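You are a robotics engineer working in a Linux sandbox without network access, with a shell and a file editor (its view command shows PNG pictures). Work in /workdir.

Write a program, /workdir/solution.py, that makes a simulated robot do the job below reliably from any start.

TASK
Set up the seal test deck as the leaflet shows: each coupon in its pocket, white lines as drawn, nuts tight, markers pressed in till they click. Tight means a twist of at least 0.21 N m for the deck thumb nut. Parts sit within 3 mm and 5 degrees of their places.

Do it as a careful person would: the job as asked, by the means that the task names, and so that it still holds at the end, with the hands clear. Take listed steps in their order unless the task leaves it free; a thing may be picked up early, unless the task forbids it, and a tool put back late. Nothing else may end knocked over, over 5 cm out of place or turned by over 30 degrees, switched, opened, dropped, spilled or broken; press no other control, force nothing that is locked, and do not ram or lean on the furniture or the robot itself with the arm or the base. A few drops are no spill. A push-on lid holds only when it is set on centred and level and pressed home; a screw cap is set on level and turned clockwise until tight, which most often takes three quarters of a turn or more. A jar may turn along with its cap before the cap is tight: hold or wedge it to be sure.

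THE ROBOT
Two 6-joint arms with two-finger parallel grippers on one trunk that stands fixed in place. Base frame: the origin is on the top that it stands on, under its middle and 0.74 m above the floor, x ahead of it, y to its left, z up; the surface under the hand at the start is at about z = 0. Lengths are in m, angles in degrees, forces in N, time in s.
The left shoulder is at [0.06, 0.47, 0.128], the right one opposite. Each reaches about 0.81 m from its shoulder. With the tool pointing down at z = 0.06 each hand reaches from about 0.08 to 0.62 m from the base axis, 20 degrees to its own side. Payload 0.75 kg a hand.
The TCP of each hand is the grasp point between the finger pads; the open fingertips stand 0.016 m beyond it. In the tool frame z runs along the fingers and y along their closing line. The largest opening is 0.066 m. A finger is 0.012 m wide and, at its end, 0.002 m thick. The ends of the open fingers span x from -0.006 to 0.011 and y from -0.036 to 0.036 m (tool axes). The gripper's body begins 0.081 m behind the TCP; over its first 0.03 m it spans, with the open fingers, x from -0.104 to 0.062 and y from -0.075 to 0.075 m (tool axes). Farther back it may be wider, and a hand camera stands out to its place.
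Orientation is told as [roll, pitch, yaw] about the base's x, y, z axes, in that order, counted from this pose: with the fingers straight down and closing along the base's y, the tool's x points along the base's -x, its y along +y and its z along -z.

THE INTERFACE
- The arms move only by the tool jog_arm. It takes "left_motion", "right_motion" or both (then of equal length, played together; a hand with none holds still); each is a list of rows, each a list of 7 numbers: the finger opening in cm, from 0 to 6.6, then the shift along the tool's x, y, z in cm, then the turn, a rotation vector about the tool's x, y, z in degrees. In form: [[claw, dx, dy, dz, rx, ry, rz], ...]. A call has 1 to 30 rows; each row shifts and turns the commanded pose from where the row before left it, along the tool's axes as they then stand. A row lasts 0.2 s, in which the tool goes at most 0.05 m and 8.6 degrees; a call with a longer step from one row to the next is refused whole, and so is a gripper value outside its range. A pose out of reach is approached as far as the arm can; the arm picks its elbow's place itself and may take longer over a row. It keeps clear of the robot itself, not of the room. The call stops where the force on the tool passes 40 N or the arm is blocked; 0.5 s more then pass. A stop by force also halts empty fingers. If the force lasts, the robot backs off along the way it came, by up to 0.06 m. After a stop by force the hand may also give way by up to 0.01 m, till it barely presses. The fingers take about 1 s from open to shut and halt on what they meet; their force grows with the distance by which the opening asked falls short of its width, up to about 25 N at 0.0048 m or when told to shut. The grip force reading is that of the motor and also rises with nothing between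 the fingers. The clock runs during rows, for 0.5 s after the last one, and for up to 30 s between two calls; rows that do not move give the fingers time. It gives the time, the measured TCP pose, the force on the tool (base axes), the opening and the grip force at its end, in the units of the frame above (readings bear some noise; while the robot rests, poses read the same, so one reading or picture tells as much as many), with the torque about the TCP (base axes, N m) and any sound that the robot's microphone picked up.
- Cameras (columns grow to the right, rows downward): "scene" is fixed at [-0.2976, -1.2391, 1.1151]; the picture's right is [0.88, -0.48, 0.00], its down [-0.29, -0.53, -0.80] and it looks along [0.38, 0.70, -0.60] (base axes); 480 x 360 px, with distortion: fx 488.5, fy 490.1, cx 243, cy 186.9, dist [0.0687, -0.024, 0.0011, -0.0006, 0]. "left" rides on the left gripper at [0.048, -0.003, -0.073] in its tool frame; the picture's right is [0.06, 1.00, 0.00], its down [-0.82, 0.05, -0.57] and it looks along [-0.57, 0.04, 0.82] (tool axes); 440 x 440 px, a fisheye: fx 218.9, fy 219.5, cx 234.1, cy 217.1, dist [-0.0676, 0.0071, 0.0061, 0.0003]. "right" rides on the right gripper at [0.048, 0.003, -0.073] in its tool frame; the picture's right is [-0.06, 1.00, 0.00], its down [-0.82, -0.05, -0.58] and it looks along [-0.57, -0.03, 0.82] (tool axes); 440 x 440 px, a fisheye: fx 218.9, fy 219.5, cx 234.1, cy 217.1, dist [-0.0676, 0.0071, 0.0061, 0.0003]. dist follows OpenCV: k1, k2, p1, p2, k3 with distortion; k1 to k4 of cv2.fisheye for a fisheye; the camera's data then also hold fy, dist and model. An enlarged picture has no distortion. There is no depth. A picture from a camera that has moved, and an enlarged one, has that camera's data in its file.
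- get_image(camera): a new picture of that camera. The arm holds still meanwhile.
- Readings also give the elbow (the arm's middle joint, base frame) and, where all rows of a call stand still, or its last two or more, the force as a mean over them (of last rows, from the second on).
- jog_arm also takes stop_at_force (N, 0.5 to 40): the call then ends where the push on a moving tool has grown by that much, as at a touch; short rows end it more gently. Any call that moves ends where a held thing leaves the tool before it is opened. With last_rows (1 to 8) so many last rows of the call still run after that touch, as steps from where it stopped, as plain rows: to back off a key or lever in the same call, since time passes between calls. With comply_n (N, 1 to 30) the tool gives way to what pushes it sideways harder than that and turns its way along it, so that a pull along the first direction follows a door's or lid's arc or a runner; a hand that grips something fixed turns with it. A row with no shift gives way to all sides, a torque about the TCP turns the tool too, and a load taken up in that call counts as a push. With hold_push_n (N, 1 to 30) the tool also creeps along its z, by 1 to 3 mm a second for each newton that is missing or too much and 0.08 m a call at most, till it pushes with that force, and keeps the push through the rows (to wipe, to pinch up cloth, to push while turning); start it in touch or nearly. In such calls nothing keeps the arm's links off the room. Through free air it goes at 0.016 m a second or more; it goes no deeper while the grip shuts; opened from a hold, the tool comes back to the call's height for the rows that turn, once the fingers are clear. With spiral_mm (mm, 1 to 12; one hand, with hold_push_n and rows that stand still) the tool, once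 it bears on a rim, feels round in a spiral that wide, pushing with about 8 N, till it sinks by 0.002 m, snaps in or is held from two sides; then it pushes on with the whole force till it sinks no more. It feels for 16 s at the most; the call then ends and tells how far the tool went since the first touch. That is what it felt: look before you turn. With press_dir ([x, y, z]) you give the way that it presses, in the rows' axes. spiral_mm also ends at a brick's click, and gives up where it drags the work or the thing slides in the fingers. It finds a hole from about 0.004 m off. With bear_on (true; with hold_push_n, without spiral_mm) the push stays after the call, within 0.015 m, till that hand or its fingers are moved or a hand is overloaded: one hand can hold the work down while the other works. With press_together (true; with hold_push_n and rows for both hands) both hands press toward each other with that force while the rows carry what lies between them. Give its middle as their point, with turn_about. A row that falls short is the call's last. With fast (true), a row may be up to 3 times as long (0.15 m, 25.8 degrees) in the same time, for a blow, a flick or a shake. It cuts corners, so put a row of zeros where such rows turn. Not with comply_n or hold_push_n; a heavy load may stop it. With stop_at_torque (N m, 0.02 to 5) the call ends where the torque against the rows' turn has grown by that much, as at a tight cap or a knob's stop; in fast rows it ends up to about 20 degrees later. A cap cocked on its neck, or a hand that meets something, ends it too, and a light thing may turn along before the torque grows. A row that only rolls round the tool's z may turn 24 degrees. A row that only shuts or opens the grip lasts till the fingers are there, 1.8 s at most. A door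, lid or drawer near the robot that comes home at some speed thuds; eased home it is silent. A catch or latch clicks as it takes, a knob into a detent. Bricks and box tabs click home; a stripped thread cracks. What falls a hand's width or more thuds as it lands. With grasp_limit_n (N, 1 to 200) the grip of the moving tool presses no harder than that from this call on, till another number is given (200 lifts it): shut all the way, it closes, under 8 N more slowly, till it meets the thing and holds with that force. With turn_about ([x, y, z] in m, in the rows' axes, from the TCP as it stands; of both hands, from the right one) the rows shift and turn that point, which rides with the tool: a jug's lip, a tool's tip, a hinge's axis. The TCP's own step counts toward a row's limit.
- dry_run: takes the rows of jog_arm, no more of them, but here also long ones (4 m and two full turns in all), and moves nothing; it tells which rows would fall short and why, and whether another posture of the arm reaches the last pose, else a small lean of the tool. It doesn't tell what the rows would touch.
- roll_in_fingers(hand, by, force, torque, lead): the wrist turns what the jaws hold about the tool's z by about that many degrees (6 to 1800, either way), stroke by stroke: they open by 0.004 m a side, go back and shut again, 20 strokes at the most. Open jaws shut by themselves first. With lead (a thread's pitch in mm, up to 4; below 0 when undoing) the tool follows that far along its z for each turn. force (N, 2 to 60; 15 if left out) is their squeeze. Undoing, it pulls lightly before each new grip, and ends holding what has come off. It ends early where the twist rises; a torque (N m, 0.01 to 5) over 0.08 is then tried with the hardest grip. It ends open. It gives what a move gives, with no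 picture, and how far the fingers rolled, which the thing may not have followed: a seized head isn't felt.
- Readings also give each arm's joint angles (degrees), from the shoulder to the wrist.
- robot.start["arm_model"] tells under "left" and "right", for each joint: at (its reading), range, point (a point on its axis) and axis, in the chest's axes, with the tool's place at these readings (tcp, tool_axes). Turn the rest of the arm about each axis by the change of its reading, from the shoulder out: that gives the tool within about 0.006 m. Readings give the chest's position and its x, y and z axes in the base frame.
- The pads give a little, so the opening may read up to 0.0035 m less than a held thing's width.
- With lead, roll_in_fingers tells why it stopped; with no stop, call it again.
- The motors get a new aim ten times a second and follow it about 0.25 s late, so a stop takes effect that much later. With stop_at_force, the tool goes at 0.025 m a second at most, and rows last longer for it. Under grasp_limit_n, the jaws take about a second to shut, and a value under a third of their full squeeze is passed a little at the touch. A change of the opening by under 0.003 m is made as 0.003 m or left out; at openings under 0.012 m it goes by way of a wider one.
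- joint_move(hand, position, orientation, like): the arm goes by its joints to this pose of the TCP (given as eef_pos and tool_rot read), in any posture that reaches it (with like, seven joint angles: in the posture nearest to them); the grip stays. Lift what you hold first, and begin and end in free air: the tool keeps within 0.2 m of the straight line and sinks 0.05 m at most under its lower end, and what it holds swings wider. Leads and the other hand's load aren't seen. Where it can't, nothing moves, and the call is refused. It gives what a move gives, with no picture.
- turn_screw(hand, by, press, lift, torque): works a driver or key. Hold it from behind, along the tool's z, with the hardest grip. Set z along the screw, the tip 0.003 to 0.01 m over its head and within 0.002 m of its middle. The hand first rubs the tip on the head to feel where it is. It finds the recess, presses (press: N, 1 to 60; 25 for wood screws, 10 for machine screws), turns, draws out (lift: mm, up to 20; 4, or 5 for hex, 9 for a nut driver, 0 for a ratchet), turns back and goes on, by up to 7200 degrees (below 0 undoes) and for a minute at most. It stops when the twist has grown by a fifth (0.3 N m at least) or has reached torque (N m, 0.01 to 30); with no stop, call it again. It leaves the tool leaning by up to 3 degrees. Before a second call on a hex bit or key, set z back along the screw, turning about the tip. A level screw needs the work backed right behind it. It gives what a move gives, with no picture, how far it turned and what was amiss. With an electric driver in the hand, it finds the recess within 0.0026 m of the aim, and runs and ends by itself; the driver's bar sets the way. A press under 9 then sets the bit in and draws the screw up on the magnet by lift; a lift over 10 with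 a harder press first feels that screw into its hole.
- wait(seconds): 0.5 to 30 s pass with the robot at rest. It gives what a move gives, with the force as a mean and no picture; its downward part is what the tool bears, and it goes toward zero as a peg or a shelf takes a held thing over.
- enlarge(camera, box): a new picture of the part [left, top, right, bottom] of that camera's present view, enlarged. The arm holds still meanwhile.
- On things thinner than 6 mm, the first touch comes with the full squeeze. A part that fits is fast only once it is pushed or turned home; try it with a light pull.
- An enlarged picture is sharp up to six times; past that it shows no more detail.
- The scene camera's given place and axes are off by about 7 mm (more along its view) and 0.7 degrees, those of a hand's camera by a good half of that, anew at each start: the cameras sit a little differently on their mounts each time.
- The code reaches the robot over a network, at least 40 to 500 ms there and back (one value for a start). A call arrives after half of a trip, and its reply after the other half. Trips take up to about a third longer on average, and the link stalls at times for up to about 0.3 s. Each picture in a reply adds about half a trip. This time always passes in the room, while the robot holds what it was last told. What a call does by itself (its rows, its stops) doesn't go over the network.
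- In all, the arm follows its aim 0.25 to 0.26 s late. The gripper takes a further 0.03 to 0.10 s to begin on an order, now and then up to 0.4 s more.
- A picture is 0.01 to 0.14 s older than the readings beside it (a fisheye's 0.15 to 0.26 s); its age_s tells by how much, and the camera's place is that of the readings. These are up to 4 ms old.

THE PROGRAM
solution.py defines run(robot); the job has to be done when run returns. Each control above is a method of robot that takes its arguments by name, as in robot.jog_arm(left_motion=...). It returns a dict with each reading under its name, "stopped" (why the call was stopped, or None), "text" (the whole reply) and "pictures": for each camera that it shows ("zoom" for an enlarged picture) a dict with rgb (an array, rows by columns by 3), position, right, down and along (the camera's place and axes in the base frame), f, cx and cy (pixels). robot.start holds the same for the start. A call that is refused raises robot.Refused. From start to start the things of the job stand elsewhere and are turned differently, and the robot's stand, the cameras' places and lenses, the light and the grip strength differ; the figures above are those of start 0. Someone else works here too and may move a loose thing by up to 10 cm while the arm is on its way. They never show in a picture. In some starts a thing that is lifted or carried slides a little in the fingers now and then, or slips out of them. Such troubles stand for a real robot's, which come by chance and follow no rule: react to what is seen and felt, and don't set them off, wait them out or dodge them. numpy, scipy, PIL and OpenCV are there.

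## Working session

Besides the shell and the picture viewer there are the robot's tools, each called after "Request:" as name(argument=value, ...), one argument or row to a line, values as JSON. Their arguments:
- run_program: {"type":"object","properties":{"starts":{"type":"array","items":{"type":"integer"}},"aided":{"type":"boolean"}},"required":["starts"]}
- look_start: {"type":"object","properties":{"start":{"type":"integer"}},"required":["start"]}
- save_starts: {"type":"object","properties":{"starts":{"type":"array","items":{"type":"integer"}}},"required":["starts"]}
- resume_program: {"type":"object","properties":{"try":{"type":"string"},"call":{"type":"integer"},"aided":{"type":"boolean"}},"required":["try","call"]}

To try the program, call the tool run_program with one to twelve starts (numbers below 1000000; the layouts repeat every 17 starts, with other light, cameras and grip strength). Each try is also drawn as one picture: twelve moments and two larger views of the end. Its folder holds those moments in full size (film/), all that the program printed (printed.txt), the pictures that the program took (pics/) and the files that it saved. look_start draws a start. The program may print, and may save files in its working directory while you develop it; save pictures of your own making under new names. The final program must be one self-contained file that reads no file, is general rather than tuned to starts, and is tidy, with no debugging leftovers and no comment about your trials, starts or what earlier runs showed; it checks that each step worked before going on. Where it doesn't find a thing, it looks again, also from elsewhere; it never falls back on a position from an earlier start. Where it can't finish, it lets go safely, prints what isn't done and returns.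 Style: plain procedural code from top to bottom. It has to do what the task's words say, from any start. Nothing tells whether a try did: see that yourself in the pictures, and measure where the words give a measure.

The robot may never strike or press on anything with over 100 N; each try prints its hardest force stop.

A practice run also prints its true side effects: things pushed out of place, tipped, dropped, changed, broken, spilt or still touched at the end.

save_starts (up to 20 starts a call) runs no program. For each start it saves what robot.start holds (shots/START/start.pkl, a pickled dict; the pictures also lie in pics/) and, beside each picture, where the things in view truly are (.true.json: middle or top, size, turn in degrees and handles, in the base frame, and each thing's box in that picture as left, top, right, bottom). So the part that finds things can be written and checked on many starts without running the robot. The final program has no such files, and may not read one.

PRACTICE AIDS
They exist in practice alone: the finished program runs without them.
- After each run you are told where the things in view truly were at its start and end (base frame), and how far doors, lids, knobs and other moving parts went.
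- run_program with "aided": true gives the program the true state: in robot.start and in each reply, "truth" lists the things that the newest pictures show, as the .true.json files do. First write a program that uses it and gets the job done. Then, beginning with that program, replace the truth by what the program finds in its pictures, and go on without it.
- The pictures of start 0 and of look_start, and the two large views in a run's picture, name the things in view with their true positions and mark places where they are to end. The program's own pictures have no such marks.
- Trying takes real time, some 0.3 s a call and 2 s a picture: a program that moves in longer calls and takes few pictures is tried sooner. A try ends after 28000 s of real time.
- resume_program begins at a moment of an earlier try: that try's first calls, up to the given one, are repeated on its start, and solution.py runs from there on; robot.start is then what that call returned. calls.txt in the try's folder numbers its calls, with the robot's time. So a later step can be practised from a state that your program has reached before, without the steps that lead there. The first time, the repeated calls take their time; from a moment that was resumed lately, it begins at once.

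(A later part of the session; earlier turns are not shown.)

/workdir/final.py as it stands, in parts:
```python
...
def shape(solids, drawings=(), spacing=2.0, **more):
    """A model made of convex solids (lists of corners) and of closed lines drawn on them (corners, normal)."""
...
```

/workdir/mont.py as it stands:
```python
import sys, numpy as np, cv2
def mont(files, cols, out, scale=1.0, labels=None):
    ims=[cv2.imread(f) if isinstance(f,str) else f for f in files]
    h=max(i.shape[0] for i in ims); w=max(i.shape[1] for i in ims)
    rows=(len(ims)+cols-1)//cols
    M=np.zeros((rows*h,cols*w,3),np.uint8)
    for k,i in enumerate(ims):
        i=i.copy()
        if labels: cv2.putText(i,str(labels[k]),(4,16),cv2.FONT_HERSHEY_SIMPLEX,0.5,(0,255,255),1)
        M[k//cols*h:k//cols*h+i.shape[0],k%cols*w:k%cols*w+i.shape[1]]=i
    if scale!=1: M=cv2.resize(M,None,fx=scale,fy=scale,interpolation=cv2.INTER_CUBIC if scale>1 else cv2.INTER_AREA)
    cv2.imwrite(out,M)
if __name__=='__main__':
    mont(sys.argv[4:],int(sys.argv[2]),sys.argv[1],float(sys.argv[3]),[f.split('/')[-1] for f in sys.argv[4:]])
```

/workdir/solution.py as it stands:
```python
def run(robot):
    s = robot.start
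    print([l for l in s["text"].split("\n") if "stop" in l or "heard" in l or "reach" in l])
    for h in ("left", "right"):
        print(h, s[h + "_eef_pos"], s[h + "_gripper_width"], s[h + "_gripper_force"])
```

Request:
resume_program(
  try="034_start102",
  call=481,
)

```text
start 102: the program ran to its end; ended at 764 s after 0 calls; force stops 0; side effects: deck nut0 is still touched; picture: runs/036_start102/film.png
truly, at the start (base frame, m): deck plate middle [0.38, -0.016, 0.021], turned -87.0 degrees; ramp coupon middle [0.318, 0.436, 0.025], turned -94.0 degrees; dome coupon middle [0.365, -0.339, 0.026], turned -90.0 degrees; barrel coupon middle [0.36, 0.289, 0.027], turned -90.0 degrees; step coupon middle [0.382, -0.252, 0.027], turned 75.0 degrees; groove coupon middle [0.3, -0.257, 0.026], turned 101.0 degrees; flat coupon middle [0.439, 0.325, 0.023], turned -32.0 degrees; ridge coupon middle [0.228, -0.269, 0.027], turned 170.0 degrees; cone coupon middle [0.291, 0.198, 0.027], turned 152.0 degrees; clamp bar middle [0.356, -0.414, 0.043], turned 0.0 degrees; deck thumb nut middle [0.551, 0.285, 0.014], turned 168.0 degrees; tracking marker middle [0.248, 0.367, 0.016], turned -156.0 degrees; deck thumb nut middle [0.187, 0.185, 0.014], turned -32.0 degrees; tracking marker middle [0.478, 0.386, 0.016], turned -50.0 degrees; coupon board middle [0.37, 0.299, 0.011], turned -90.0 degrees; blue hose plug middle [0.388, 0.492, 0.015], turned -177.0 degrees
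truly, at the end (base frame, m): deck plate middle [0.379, -0.016, 0.021], turned -86.0 degrees; ramp coupon middle [0.407, 0.074, 0.032], turned -86.0 degrees; dome coupon middle [0.41, 0.015, 0.03], turned -86.0 degrees; barrel coupon middle [0.414, -0.042, 0.031], turned -86.0 degrees; step coupon middle [0.418, -0.101, 0.031], turned 4.0 degrees; groove coupon middle [0.339, 0.069, 0.03], turned 94.0 degrees; flat coupon middle [0.343, 0.012, 0.027], turned 4.0 degrees; ridge coupon middle [0.346, -0.047, 0.031], turned -176.0 degrees; cone coupon middle [0.35, -0.104, 0.031], turned 4.0 degrees; clamp bar middle [0.378, -0.015, 0.047], turned -86.0 degrees; deck thumb nut middle [0.234, -0.095, 0.124], turned -20.0 degrees; tracking marker middle [0.248, 0.367, 0.016], turned -156.0 degrees; deck thumb nut middle [0.37, 0.126, 0.043], turned 165.0 degrees; tracking marker middle [0.478, 0.386, 0.016], turned -50.0 degrees; teal t-shirt middle [0.353, -0.587, 0.036], its own corners (two of the hem, then the upper outer ends) [[0.357, -0.667, 0.005], [0.349, -0.594, 0.005], [0.451, -0.538, 0.005], [0.276, -0.642, 0.005]], the middle of its top edge [0.376, -0.503, 0.009], 20% lying open; soft goods tote middle [0.362, -0.59, 0.045], turned -90.0 degrees
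[]
left [0.2416, -0.0759, 0.1337] 0.0157 32.9
right [0.2951, -0.4798, 0.2366] 0.0656 0.0
```

Request:
resume_program(
  try="034_start95",
  call=122,
)

```text
start 95: the program ran to its end; ended at 252 s after 0 calls; force stops 0; side effects: none; picture: runs/037_start95/film.png
truly, at the start (base frame, m): deck plate middle [0.39, 0.088, 0.021], turned -90.0 degrees; ramp coupon middle [0.243, 0.366, 0.028], turned 177.0 degrees; dome coupon middle [0.38, -0.234, 0.026], turned -90.0 degrees; barrel coupon middle [0.36, 0.389, 0.027], turned -90.0 degrees; step coupon middle [0.373, -0.148, 0.027], turned -45.0 degrees; groove coupon middle [0.207, -0.203, 0.018], turned -32.0 degrees; flat coupon middle [0.26, 0.256, 0.019], turned -9.0 degrees; ridge coupon middle [0.457, -0.14, 0.027], turned -115.0 degrees; cone coupon middle [0.479, 0.385, 0.027], turned -11.0 degrees; clamp bar middle [0.266, -0.36, 0.031], turned -180.0 degrees; deck thumb nut middle [0.402, 0.534, 0.014], turned -177.0 degrees; tracking marker middle [0.358, 0.464, 0.016], turned -131.0 degrees; deck thumb nut middle [0.587, 0.457, 0.014], turned 154.0 degrees; tracking marker middle [0.208, 0.266, 0.008], turned 91.0 degrees; coupon board middle [0.37, 0.399, 0.011], turned -90.0 degrees; clamp board middle [0.37, -0.224, 0.008], turned -90.0 degrees
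truly, at the end (base frame, m): deck plate middle [0.39, 0.088, 0.021], turned -90.0 degrees; ramp coupon middle [0.424, 0.175, 0.032], turned -90.0 degrees; dome coupon middle [0.224, 0.061, 0.018], turned -152.0 degrees; barrel coupon middle [0.36, 0.389, 0.027], turned -90.0 degrees; step coupon middle [0.373, -0.148, 0.027], turned -45.0 degrees; groove coupon middle [0.207, -0.203, 0.018], turned -32.0 degrees; flat coupon middle [0.26, 0.256, 0.019], turned -9.0 degrees; ridge coupon middle [0.457, -0.14, 0.027], turned -114.0 degrees; cone coupon middle [0.479, 0.385, 0.027], turned -11.0 degrees; clamp bar middle [0.266, -0.36, 0.031], turned -180.0 degrees; deck thumb nut middle [0.402, 0.534, 0.014], turned -177.0 degrees; tracking marker middle [0.358, 0.464, 0.016], turned -131.0 degrees; deck thumb nut middle [0.587, 0.457, 0.014], turned 154.0 degrees; tracking marker middle [0.208, 0.266, 0.008], turned 91.0 degrees; teal t-shirt middle [0.353, -0.487, 0.036], its own corners (two of the hem, then the upper outer ends) [[0.357, -0.567, 0.005], [0.349, -0.494, 0.005], [0.451, -0.438, 0.005], [0.276, -0.542, 0.005]], the middle of its top edge [0.376, -0.403, 0.009], 20% lying open; soft goods tote middle [0.362, -0.49, 0.045], turned -90.0 degrees
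['stopped in row 3 (left hand): the held thing left the tool; the commanded pose is now the measured one']
left [0.2251, 0.0646, 0.0827] 0.0 16.2
right [0.2936, -0.4742, 0.2359] 0.0659 0.0
```

Request:
resume_program(
  try="034_start95",
  call=427,
)

```text
start 95: the program ran to its end; ended at 828 s after 0 calls; force stops 2, the hardest at 59 N; side effects: none; picture: runs/038_start95/film.png
truly, at the start (base frame, m): deck plate middle [0.39, 0.088, 0.021], turned -90.0 degrees; ramp coupon middle [0.243, 0.366, 0.028], turned 177.0 degrees; dome coupon middle [0.38, -0.234, 0.026], turned -90.0 degrees; barrel coupon middle [0.36, 0.389, 0.027], turned -90.0 degrees; step coupon middle [0.373, -0.148, 0.027], turned -45.0 degrees; groove coupon middle [0.207, -0.203, 0.018], turned -32.0 degrees; flat coupon middle [0.26, 0.256, 0.019], turned -9.0 degrees; ridge coupon middle [0.457, -0.14, 0.027], turned -115.0 degrees; cone coupon middle [0.479, 0.385, 0.027], turned -11.0 degrees; clamp bar middle [0.266, -0.36, 0.031], turned -180.0 degrees; deck thumb nut middle [0.402, 0.534, 0.014], turned -177.0 degrees; tracking marker middle [0.358, 0.464, 0.016], turned -131.0 degrees; deck thumb nut middle [0.587, 0.457, 0.014], turned 154.0 degrees; tracking marker middle [0.208, 0.266, 0.008], turned 91.0 degrees; coupon board middle [0.37, 0.399, 0.011], turned -90.0 degrees; clamp board middle [0.37, -0.224, 0.008], turned -90.0 degrees
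truly, at the end (base frame, m): deck plate middle [0.388, 0.088, 0.021], turned -91.0 degrees; ramp coupon middle [0.422, 0.175, 0.032], turned -91.0 degrees; dome coupon middle [0.422, 0.117, 0.03], turned 179.0 degrees; barrel coupon middle [0.421, 0.06, 0.031], turned 89.0 degrees; step coupon middle [0.421, 0.001, 0.031], turned -1.0 degrees; groove coupon middle [0.358, 0.171, 0.038], turned -90.0 degrees; flat coupon middle [0.354, 0.118, 0.027], turned -91.0 degrees; ridge coupon middle [0.362, 0.049, 0.039], turned -3.0 degrees; cone coupon middle [0.486, 0.384, 0.027], turned -10.0 degrees; clamp bar middle [0.266, -0.36, 0.031], turned 180.0 degrees; deck thumb nut middle [0.402, 0.534, 0.014], turned -177.0 degrees; tracking marker middle [0.359, 0.464, 0.016], turned -131.0 degrees; deck thumb nut middle [0.587, 0.457, 0.014], turned 154.0 degrees; tracking marker middle [0.208, 0.266, 0.008], turned 91.0 degrees; yellow hose plug middle [0.282, 0.592, 0.015], turned -178.0 degrees; yellow hose plug middle [0.244, 0.592, 0.015], turned -179.0 degrees
['right hand out of reach, approached as far as the arm can: row 1 (row 1: the arm is stretched; short by 0.007 m and 0.0 degrees)', 'stops so far: 2, the hardest at 59 N']
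left [0.2741, 0.4653, 0.2312] 0.0659 0.1
right [0.397, 0.0238, 0.2196] 0.0659 0.0
```

Request:
resume_program(
  try="034_start102",
  call=482,
)

```text
start 102: the program ran to its end; ended at 766 s after 0 calls; force stops 0; side effects: deck nut0 is still touched; deck nut0 does not stay where it was left; picture: runs/039_start102/film.png
truly, at the start (base frame, m): deck plate middle [0.38, -0.016, 0.021], turned -87.0 degrees; ramp coupon middle [0.318, 0.436, 0.025], turned -94.0 degrees; dome coupon middle [0.365, -0.339, 0.026], turned -90.0 degrees; barrel coupon middle [0.36, 0.289, 0.027], turned -90.0 degrees; step coupon middle [0.382, -0.252, 0.027], turned 75.0 degrees; groove coupon middle [0.3, -0.257, 0.026], turned 101.0 degrees; flat coupon middle [0.439, 0.325, 0.023], turned -32.0 degrees; ridge coupon middle [0.228, -0.269, 0.027], turned 170.0 degrees; cone coupon middle [0.291, 0.198, 0.027], turned 152.0 degrees; clamp bar middle [0.356, -0.414, 0.043], turned 0.0 degrees; deck thumb nut middle [0.551, 0.285, 0.014], turned 168.0 degrees; tracking marker middle [0.248, 0.367, 0.016], turned -156.0 degrees; deck thumb nut middle [0.187, 0.185, 0.014], turned -32.0 degrees; tracking marker middle [0.478, 0.386, 0.016], turned -50.0 degrees; coupon board middle [0.37, 0.299, 0.011], turned -90.0 degrees; blue hose plug middle [0.388, 0.492, 0.015], turned -177.0 degrees
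truly, at the end (base frame, m): deck plate middle [0.379, -0.016, 0.021], turned -86.0 degrees; ramp coupon middle [0.407, 0.074, 0.032], turned -86.0 degrees; dome coupon middle [0.41, 0.015, 0.03], turned -86.0 degrees; barrel coupon middle [0.414, -0.042, 0.031], turned -86.0 degrees; step coupon middle [0.418, -0.101, 0.031], turned 4.0 degrees; groove coupon middle [0.339, 0.069, 0.03], turned 94.0 degrees; flat coupon middle [0.343, 0.012, 0.027], turned 4.0 degrees; ridge coupon middle [0.346, -0.047, 0.031], turned -176.0 degrees; cone coupon middle [0.35, -0.104, 0.031], turned 4.0 degrees; clamp bar middle [0.378, -0.015, 0.047], turned -86.0 degrees; deck thumb nut middle [0.23, -0.115, 0.026], turned -11.0 degrees; deck thumb nut middle [0.37, 0.126, 0.043], turned 165.0 degrees; tracking marker middle [0.478, 0.386, 0.016], turned -50.0 degrees; teal t-shirt middle [0.353, -0.587, 0.036], its own corners (two of the hem, then the upper outer ends) [[0.357, -0.667, 0.005], [0.349, -0.594, 0.005], [0.451, -0.538, 0.005], [0.276, -0.642, 0.005]], the middle of its top edge [0.376, -0.503, 0.009], 20% lying open; soft goods tote middle [0.362, -0.59, 0.045], turned -90.0 degrees; clamp board middle [0.355, -0.329, 0.008], turned -90.0 degrees
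[]
left [0.2353, -0.0961, 0.0358] 0.0157 32.9
right [0.2951, -0.4798, 0.2366] 0.0656 0.0
```

Request:
resume_program(
  try="034_start95",
  call=425,
)

```text
start 95: the program ran to its end; ended at 804 s after 0 calls; force stops 2, the hardest at 48 N; side effects: none; picture: runs/040_start95/film.png
truly, at the start (base frame, m): deck plate middle [0.39, 0.088, 0.021], turned -90.0 degrees; ramp coupon middle [0.243, 0.366, 0.028], turned 177.0 degrees; dome coupon middle [0.38, -0.234, 0.026], turned -90.0 degrees; barrel coupon middle [0.36, 0.389, 0.027], turned -90.0 degrees; step coupon middle [0.373, -0.148, 0.027], turned -45.0 degrees; groove coupon middle [0.207, -0.203, 0.018], turned -32.0 degrees; flat coupon middle [0.26, 0.256, 0.019], turned -9.0 degrees; ridge coupon middle [0.457, -0.14, 0.027], turned -115.0 degrees; cone coupon middle [0.479, 0.385, 0.027], turned -11.0 degrees; clamp bar middle [0.266, -0.36, 0.031], turned -180.0 degrees; deck thumb nut middle [0.402, 0.534, 0.014], turned -177.0 degrees; tracking marker middle [0.358, 0.464, 0.016], turned -131.0 degrees; deck thumb nut middle [0.587, 0.457, 0.014], turned 154.0 degrees; tracking marker middle [0.208, 0.266, 0.008], turned 91.0 degrees; coupon board middle [0.37, 0.399, 0.011], turned -90.0 degrees; clamp board middle [0.37, -0.224, 0.008], turned -90.0 degrees
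truly, at the end (base frame, m): deck plate middle [0.39, 0.088, 0.021], turned -90.0 degrees; ramp coupon middle [0.424, 0.175, 0.032], turned -90.0 degrees; dome coupon middle [0.424, 0.117, 0.03], turned -180.0 degrees; barrel coupon middle [0.424, 0.059, 0.031], turned 90.0 degrees; step coupon middle [0.424, 0.001, 0.031], turned 0.0 degrees; groove coupon middle [0.356, 0.176, 0.03], turned -90.0 degrees; flat coupon middle [0.356, 0.118, 0.027], turned -90.0 degrees; ridge coupon middle [0.356, 0.054, 0.035], turned -1.0 degrees; cone coupon middle [0.356, -0.002, 0.035], turned 180.0 degrees; clamp bar middle [0.266, -0.36, 0.031], turned 180.0 degrees; deck thumb nut middle [0.402, 0.534, 0.014], turned -177.0 degrees; tracking marker middle [0.358, 0.464, 0.016], turned -131.0 degrees; deck thumb nut middle [0.587, 0.457, 0.014], turned 154.0 degrees; tracking marker middle [0.208, 0.266, 0.008], turned 91.0 degrees; coupon board middle [0.37, 0.399, 0.011], turned -90.0 degrees; red hose plug middle [0.316, 0.592, 0.015], turned 0.0 degrees
['right hand out of reach, approached as far as the arm can: row 21 (row 21: the arm is stretched; short by 0.026 m and 5.0 degrees)', 'stops so far: 2, the hardest at 48 N']
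left [0.317, 0.4758, 0.2219] 0.0659 0.1
right [0.386, 0.0389, 0.223] 0.0 15.0
```

```bash
cd /workdir; cp final.py solution.py; cmp solution.py runs/034_start92/solution.py && echo restored
```

```text
restored
```

```bash
cd /workdir; cat > solution.py <<'P'
def run(robot):
    s = robot.start
    print([l for l in s["text"].split("\n") if "stop" in l or "heard" in l or "reach" in l])
    print(s["left_eef_pos"], s["left_tool_rot"], s["left_gripper_width"], s["left_gripper_force"])
    for _ in range(2):
        s = robot.wait(seconds=0.5)
        print([l for l in s["text"].split("\n") if "stop" in l or "heard" in l], s["left_gripper_width"])
P
sed -n '469,488p' runs/034_start102/calls.txt | tr '\n' ';'
```

```text
469 741.9 s dry_run;470 745.6 s jog_arm;471 745.6 s get_image;472 745.8 s enlarge;473 747.8 s jog_arm;474 748.8 s jog_arm;475 750.0 s jog_arm;476 751.0 s jog_arm;477 752.8 s jog_arm;478 754.0 s jog_arm;479 755.7 s jog_arm;480 757.5 s jog_arm;481 764.2 s jog_arm;482 765.8 s jog_arm;483 767.4 s jog_arm;484 769.2 s jog_arm;485 770.8 s jog_arm;486 775.2 s jog_arm;487 775.3 s get_image;488 779.6 s jog_arm;
```

Request:
resume_program(
  try="034_start102",
  call=482,
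)

```text
start 102: the program ran to its end; ended at 768 s after 2 calls; force stops 0; side effects: deck nut0 is still touched; deck nut0 does not stay where it was left; picture: runs/041_start102/film.png
truly, at the start (base frame, m): deck plate middle [0.38, -0.016, 0.021], turned -87.0 degrees; ramp coupon middle [0.318, 0.436, 0.025], turned -94.0 degrees; dome coupon middle [0.365, -0.339, 0.026], turned -90.0 degrees; barrel coupon middle [0.36, 0.289, 0.027], turned -90.0 degrees; step coupon middle [0.382, -0.252, 0.027], turned 75.0 degrees; groove coupon middle [0.3, -0.257, 0.026], turned 101.0 degrees; flat coupon middle [0.439, 0.325, 0.023], turned -32.0 degrees; ridge coupon middle [0.228, -0.269, 0.027], turned 170.0 degrees; cone coupon middle [0.291, 0.198, 0.027], turned 152.0 degrees; clamp bar middle [0.356, -0.414, 0.043], turned 0.0 degrees; deck thumb nut middle [0.551, 0.285, 0.014], turned 168.0 degrees; tracking marker middle [0.248, 0.367, 0.016], turned -156.0 degrees; deck thumb nut middle [0.187, 0.185, 0.014], turned -32.0 degrees; tracking marker middle [0.478, 0.386, 0.016], turned -50.0 degrees; coupon board middle [0.37, 0.299, 0.011], turned -90.0 degrees; blue hose plug middle [0.388, 0.492, 0.015], turned -177.0 degrees
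truly, at the end (base frame, m): deck plate middle [0.379, -0.016, 0.021], turned -86.0 degrees; ramp coupon middle [0.407, 0.074, 0.032], turned -86.0 degrees; dome coupon middle [0.41, 0.015, 0.03], turned -86.0 degrees; barrel coupon middle [0.414, -0.042, 0.031], turned -86.0 degrees; step coupon middle [0.418, -0.101, 0.031], turned 4.0 degrees; groove coupon middle [0.339, 0.069, 0.03], turned 94.0 degrees; flat coupon middle [0.343, 0.012, 0.027], turned 4.0 degrees; ridge coupon middle [0.346, -0.047, 0.031], turned -176.0 degrees; cone coupon middle [0.35, -0.104, 0.031], turned 4.0 degrees; clamp bar middle [0.378, -0.015, 0.047], turned -86.0 degrees; deck thumb nut middle [0.229, -0.115, 0.025], turned -12.0 degrees; deck thumb nut middle [0.37, 0.126, 0.043], turned 165.0 degrees; tracking marker middle [0.478, 0.386, 0.016], turned -50.0 degrees; teal t-shirt middle [0.353, -0.587, 0.036], its own corners (two of the hem, then the upper outer ends) [[0.357, -0.667, 0.005], [0.349, -0.594, 0.005], [0.451, -0.538, 0.005], [0.276, -0.642, 0.005]], the middle of its top edge [0.376, -0.503, 0.009], 20% lying open; soft goods tote middle [0.362, -0.59, 0.045], turned -90.0 degrees; clamp board middle [0.355, -0.329, 0.008], turned -90.0 degrees
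[]
[0.2351, -0.0961, 0.0358] [-0.7, 33.9, 78.2] 0.0157 32.9
[] 0.0157
[] 0.0157
```

Request:
resume_program(
  try="034_start102",
  call=483,
)

```text
start 102: the program ran to its end; ended at 770 s after 2 calls; force stops 0; side effects: deck nut0 is still touched; picture: runs/042_start102/film.png
truly, at the start (base frame, m): deck plate middle [0.38, -0.016, 0.021], turned -87.0 degrees; ramp coupon middle [0.318, 0.436, 0.025], turned -94.0 degrees; dome coupon middle [0.365, -0.339, 0.026], turned -90.0 degrees; barrel coupon middle [0.36, 0.289, 0.027], turned -90.0 degrees; step coupon middle [0.382, -0.252, 0.027], turned 75.0 degrees; groove coupon middle [0.3, -0.257, 0.026], turned 101.0 degrees; flat coupon middle [0.439, 0.325, 0.023], turned -32.0 degrees; ridge coupon middle [0.228, -0.269, 0.027], turned 170.0 degrees; cone coupon middle [0.291, 0.198, 0.027], turned 152.0 degrees; clamp bar middle [0.356, -0.414, 0.043], turned 0.0 degrees; deck thumb nut middle [0.551, 0.285, 0.014], turned 168.0 degrees; tracking marker middle [0.248, 0.367, 0.016], turned -156.0 degrees; deck thumb nut middle [0.187, 0.185, 0.014], turned -32.0 degrees; tracking marker middle [0.478, 0.386, 0.016], turned -50.0 degrees; coupon board middle [0.37, 0.299, 0.011], turned -90.0 degrees; blue hose plug middle [0.388, 0.492, 0.015], turned -177.0 degrees
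truly, at the end (base frame, m): deck plate middle [0.379, -0.016, 0.021], turned -86.0 degrees; ramp coupon middle [0.407, 0.074, 0.032], turned -86.0 degrees; dome coupon middle [0.41, 0.015, 0.03], turned -86.0 degrees; barrel coupon middle [0.414, -0.042, 0.031], turned -86.0 degrees; step coupon middle [0.418, -0.101, 0.031], turned 4.0 degrees; groove coupon middle [0.339, 0.069, 0.03], turned 94.0 degrees; flat coupon middle [0.343, 0.012, 0.027], turned 4.0 degrees; ridge coupon middle [0.346, -0.047, 0.031], turned -176.0 degrees; cone coupon middle [0.35, -0.104, 0.031], turned 4.0 degrees; clamp bar middle [0.378, -0.015, 0.047], turned -86.0 degrees; deck thumb nut middle [0.236, -0.109, 0.013], turned -26.0 degrees; deck thumb nut middle [0.37, 0.126, 0.043], turned 165.0 degrees; tracking marker middle [0.478, 0.386, 0.016], turned -50.0 degrees; teal t-shirt middle [0.353, -0.587, 0.036], its own corners (two of the hem, then the upper outer ends) [[0.357, -0.667, 0.005], [0.349, -0.594, 0.005], [0.451, -0.538, 0.005], [0.276, -0.642, 0.005]], the middle of its top edge [0.376, -0.503, 0.009], 20% lying open; soft goods tote middle [0.362, -0.59, 0.045], turned -90.0 degrees; clamp board middle [0.355, -0.329, 0.008], turned -90.0 degrees
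[]
[0.2353, -0.096, 0.0355] [-0.7, 33.9, 78.3] 0.0317 0.0
[] 0.0317
[] 0.0317
```

```bash
cd /workdir; cp final.py solution.py; cmp solution.py runs/034_start92/solution.py && echo restored
```

```text
restored
```

```bash
cd /workdir; for d in runs/034_*; do cmp -s solution.py $d/solution.py || echo DIFFERENT $d; done; python3 -c "import solution; print(solution.run)"; grep -c -E "open\(|pickle|#DEV|truth" solution.py; python3 - <<'P'
import glob,cv2,os,numpy as np
from mont import mont
run='runs/034_start106'
fs=sorted([f for f in glob.glob(run+'/pics/*.png') if 'zoom' not in f and not os.path.basename(f).startswith('000_')],key=lambda f:int(os.path.basename(f).split('_')[0]))
a=cv2.imread(sorted(glob.glob(run+'/film/*.png'))[-1]); h,w=a.shape[:2]
a=cv2.resize(a[int(.2*h):int(.75*h),int(.42*w):int(.42*w)+int(.55*h)],(660,660),interpolation=cv2.INTER_CUBIC)
b=cv2.resize(cv2.rotate(cv2.imread(fs[-1]),cv2.ROTATE_180),(660,660),interpolation=cv2.INTER_CUBIC)
cv2.imwrite('v/end106.png',np.hstack([np.clip(x*min(2.5,255/np.percentile(x,98)),0,255).astype(np.uint8) for x in (a,b)]))
P
```

```text
<function run at 0x7fa009df6160>
0
```

View /workdir/v/end106.png

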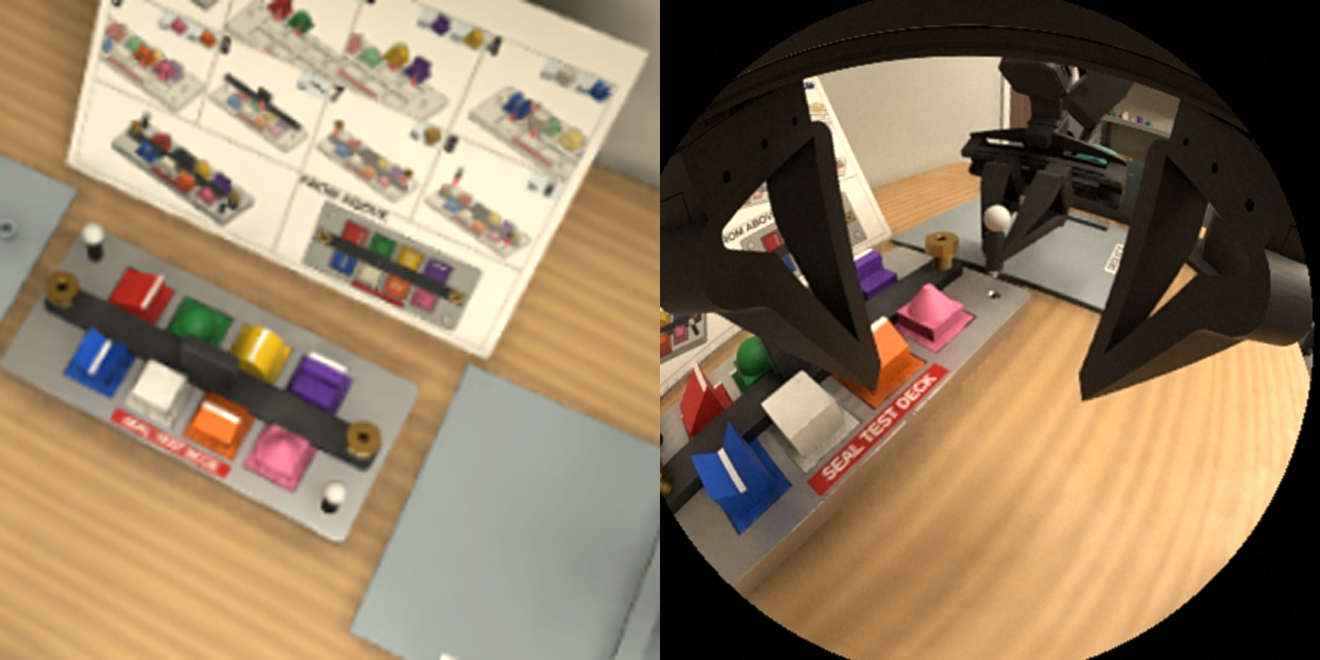

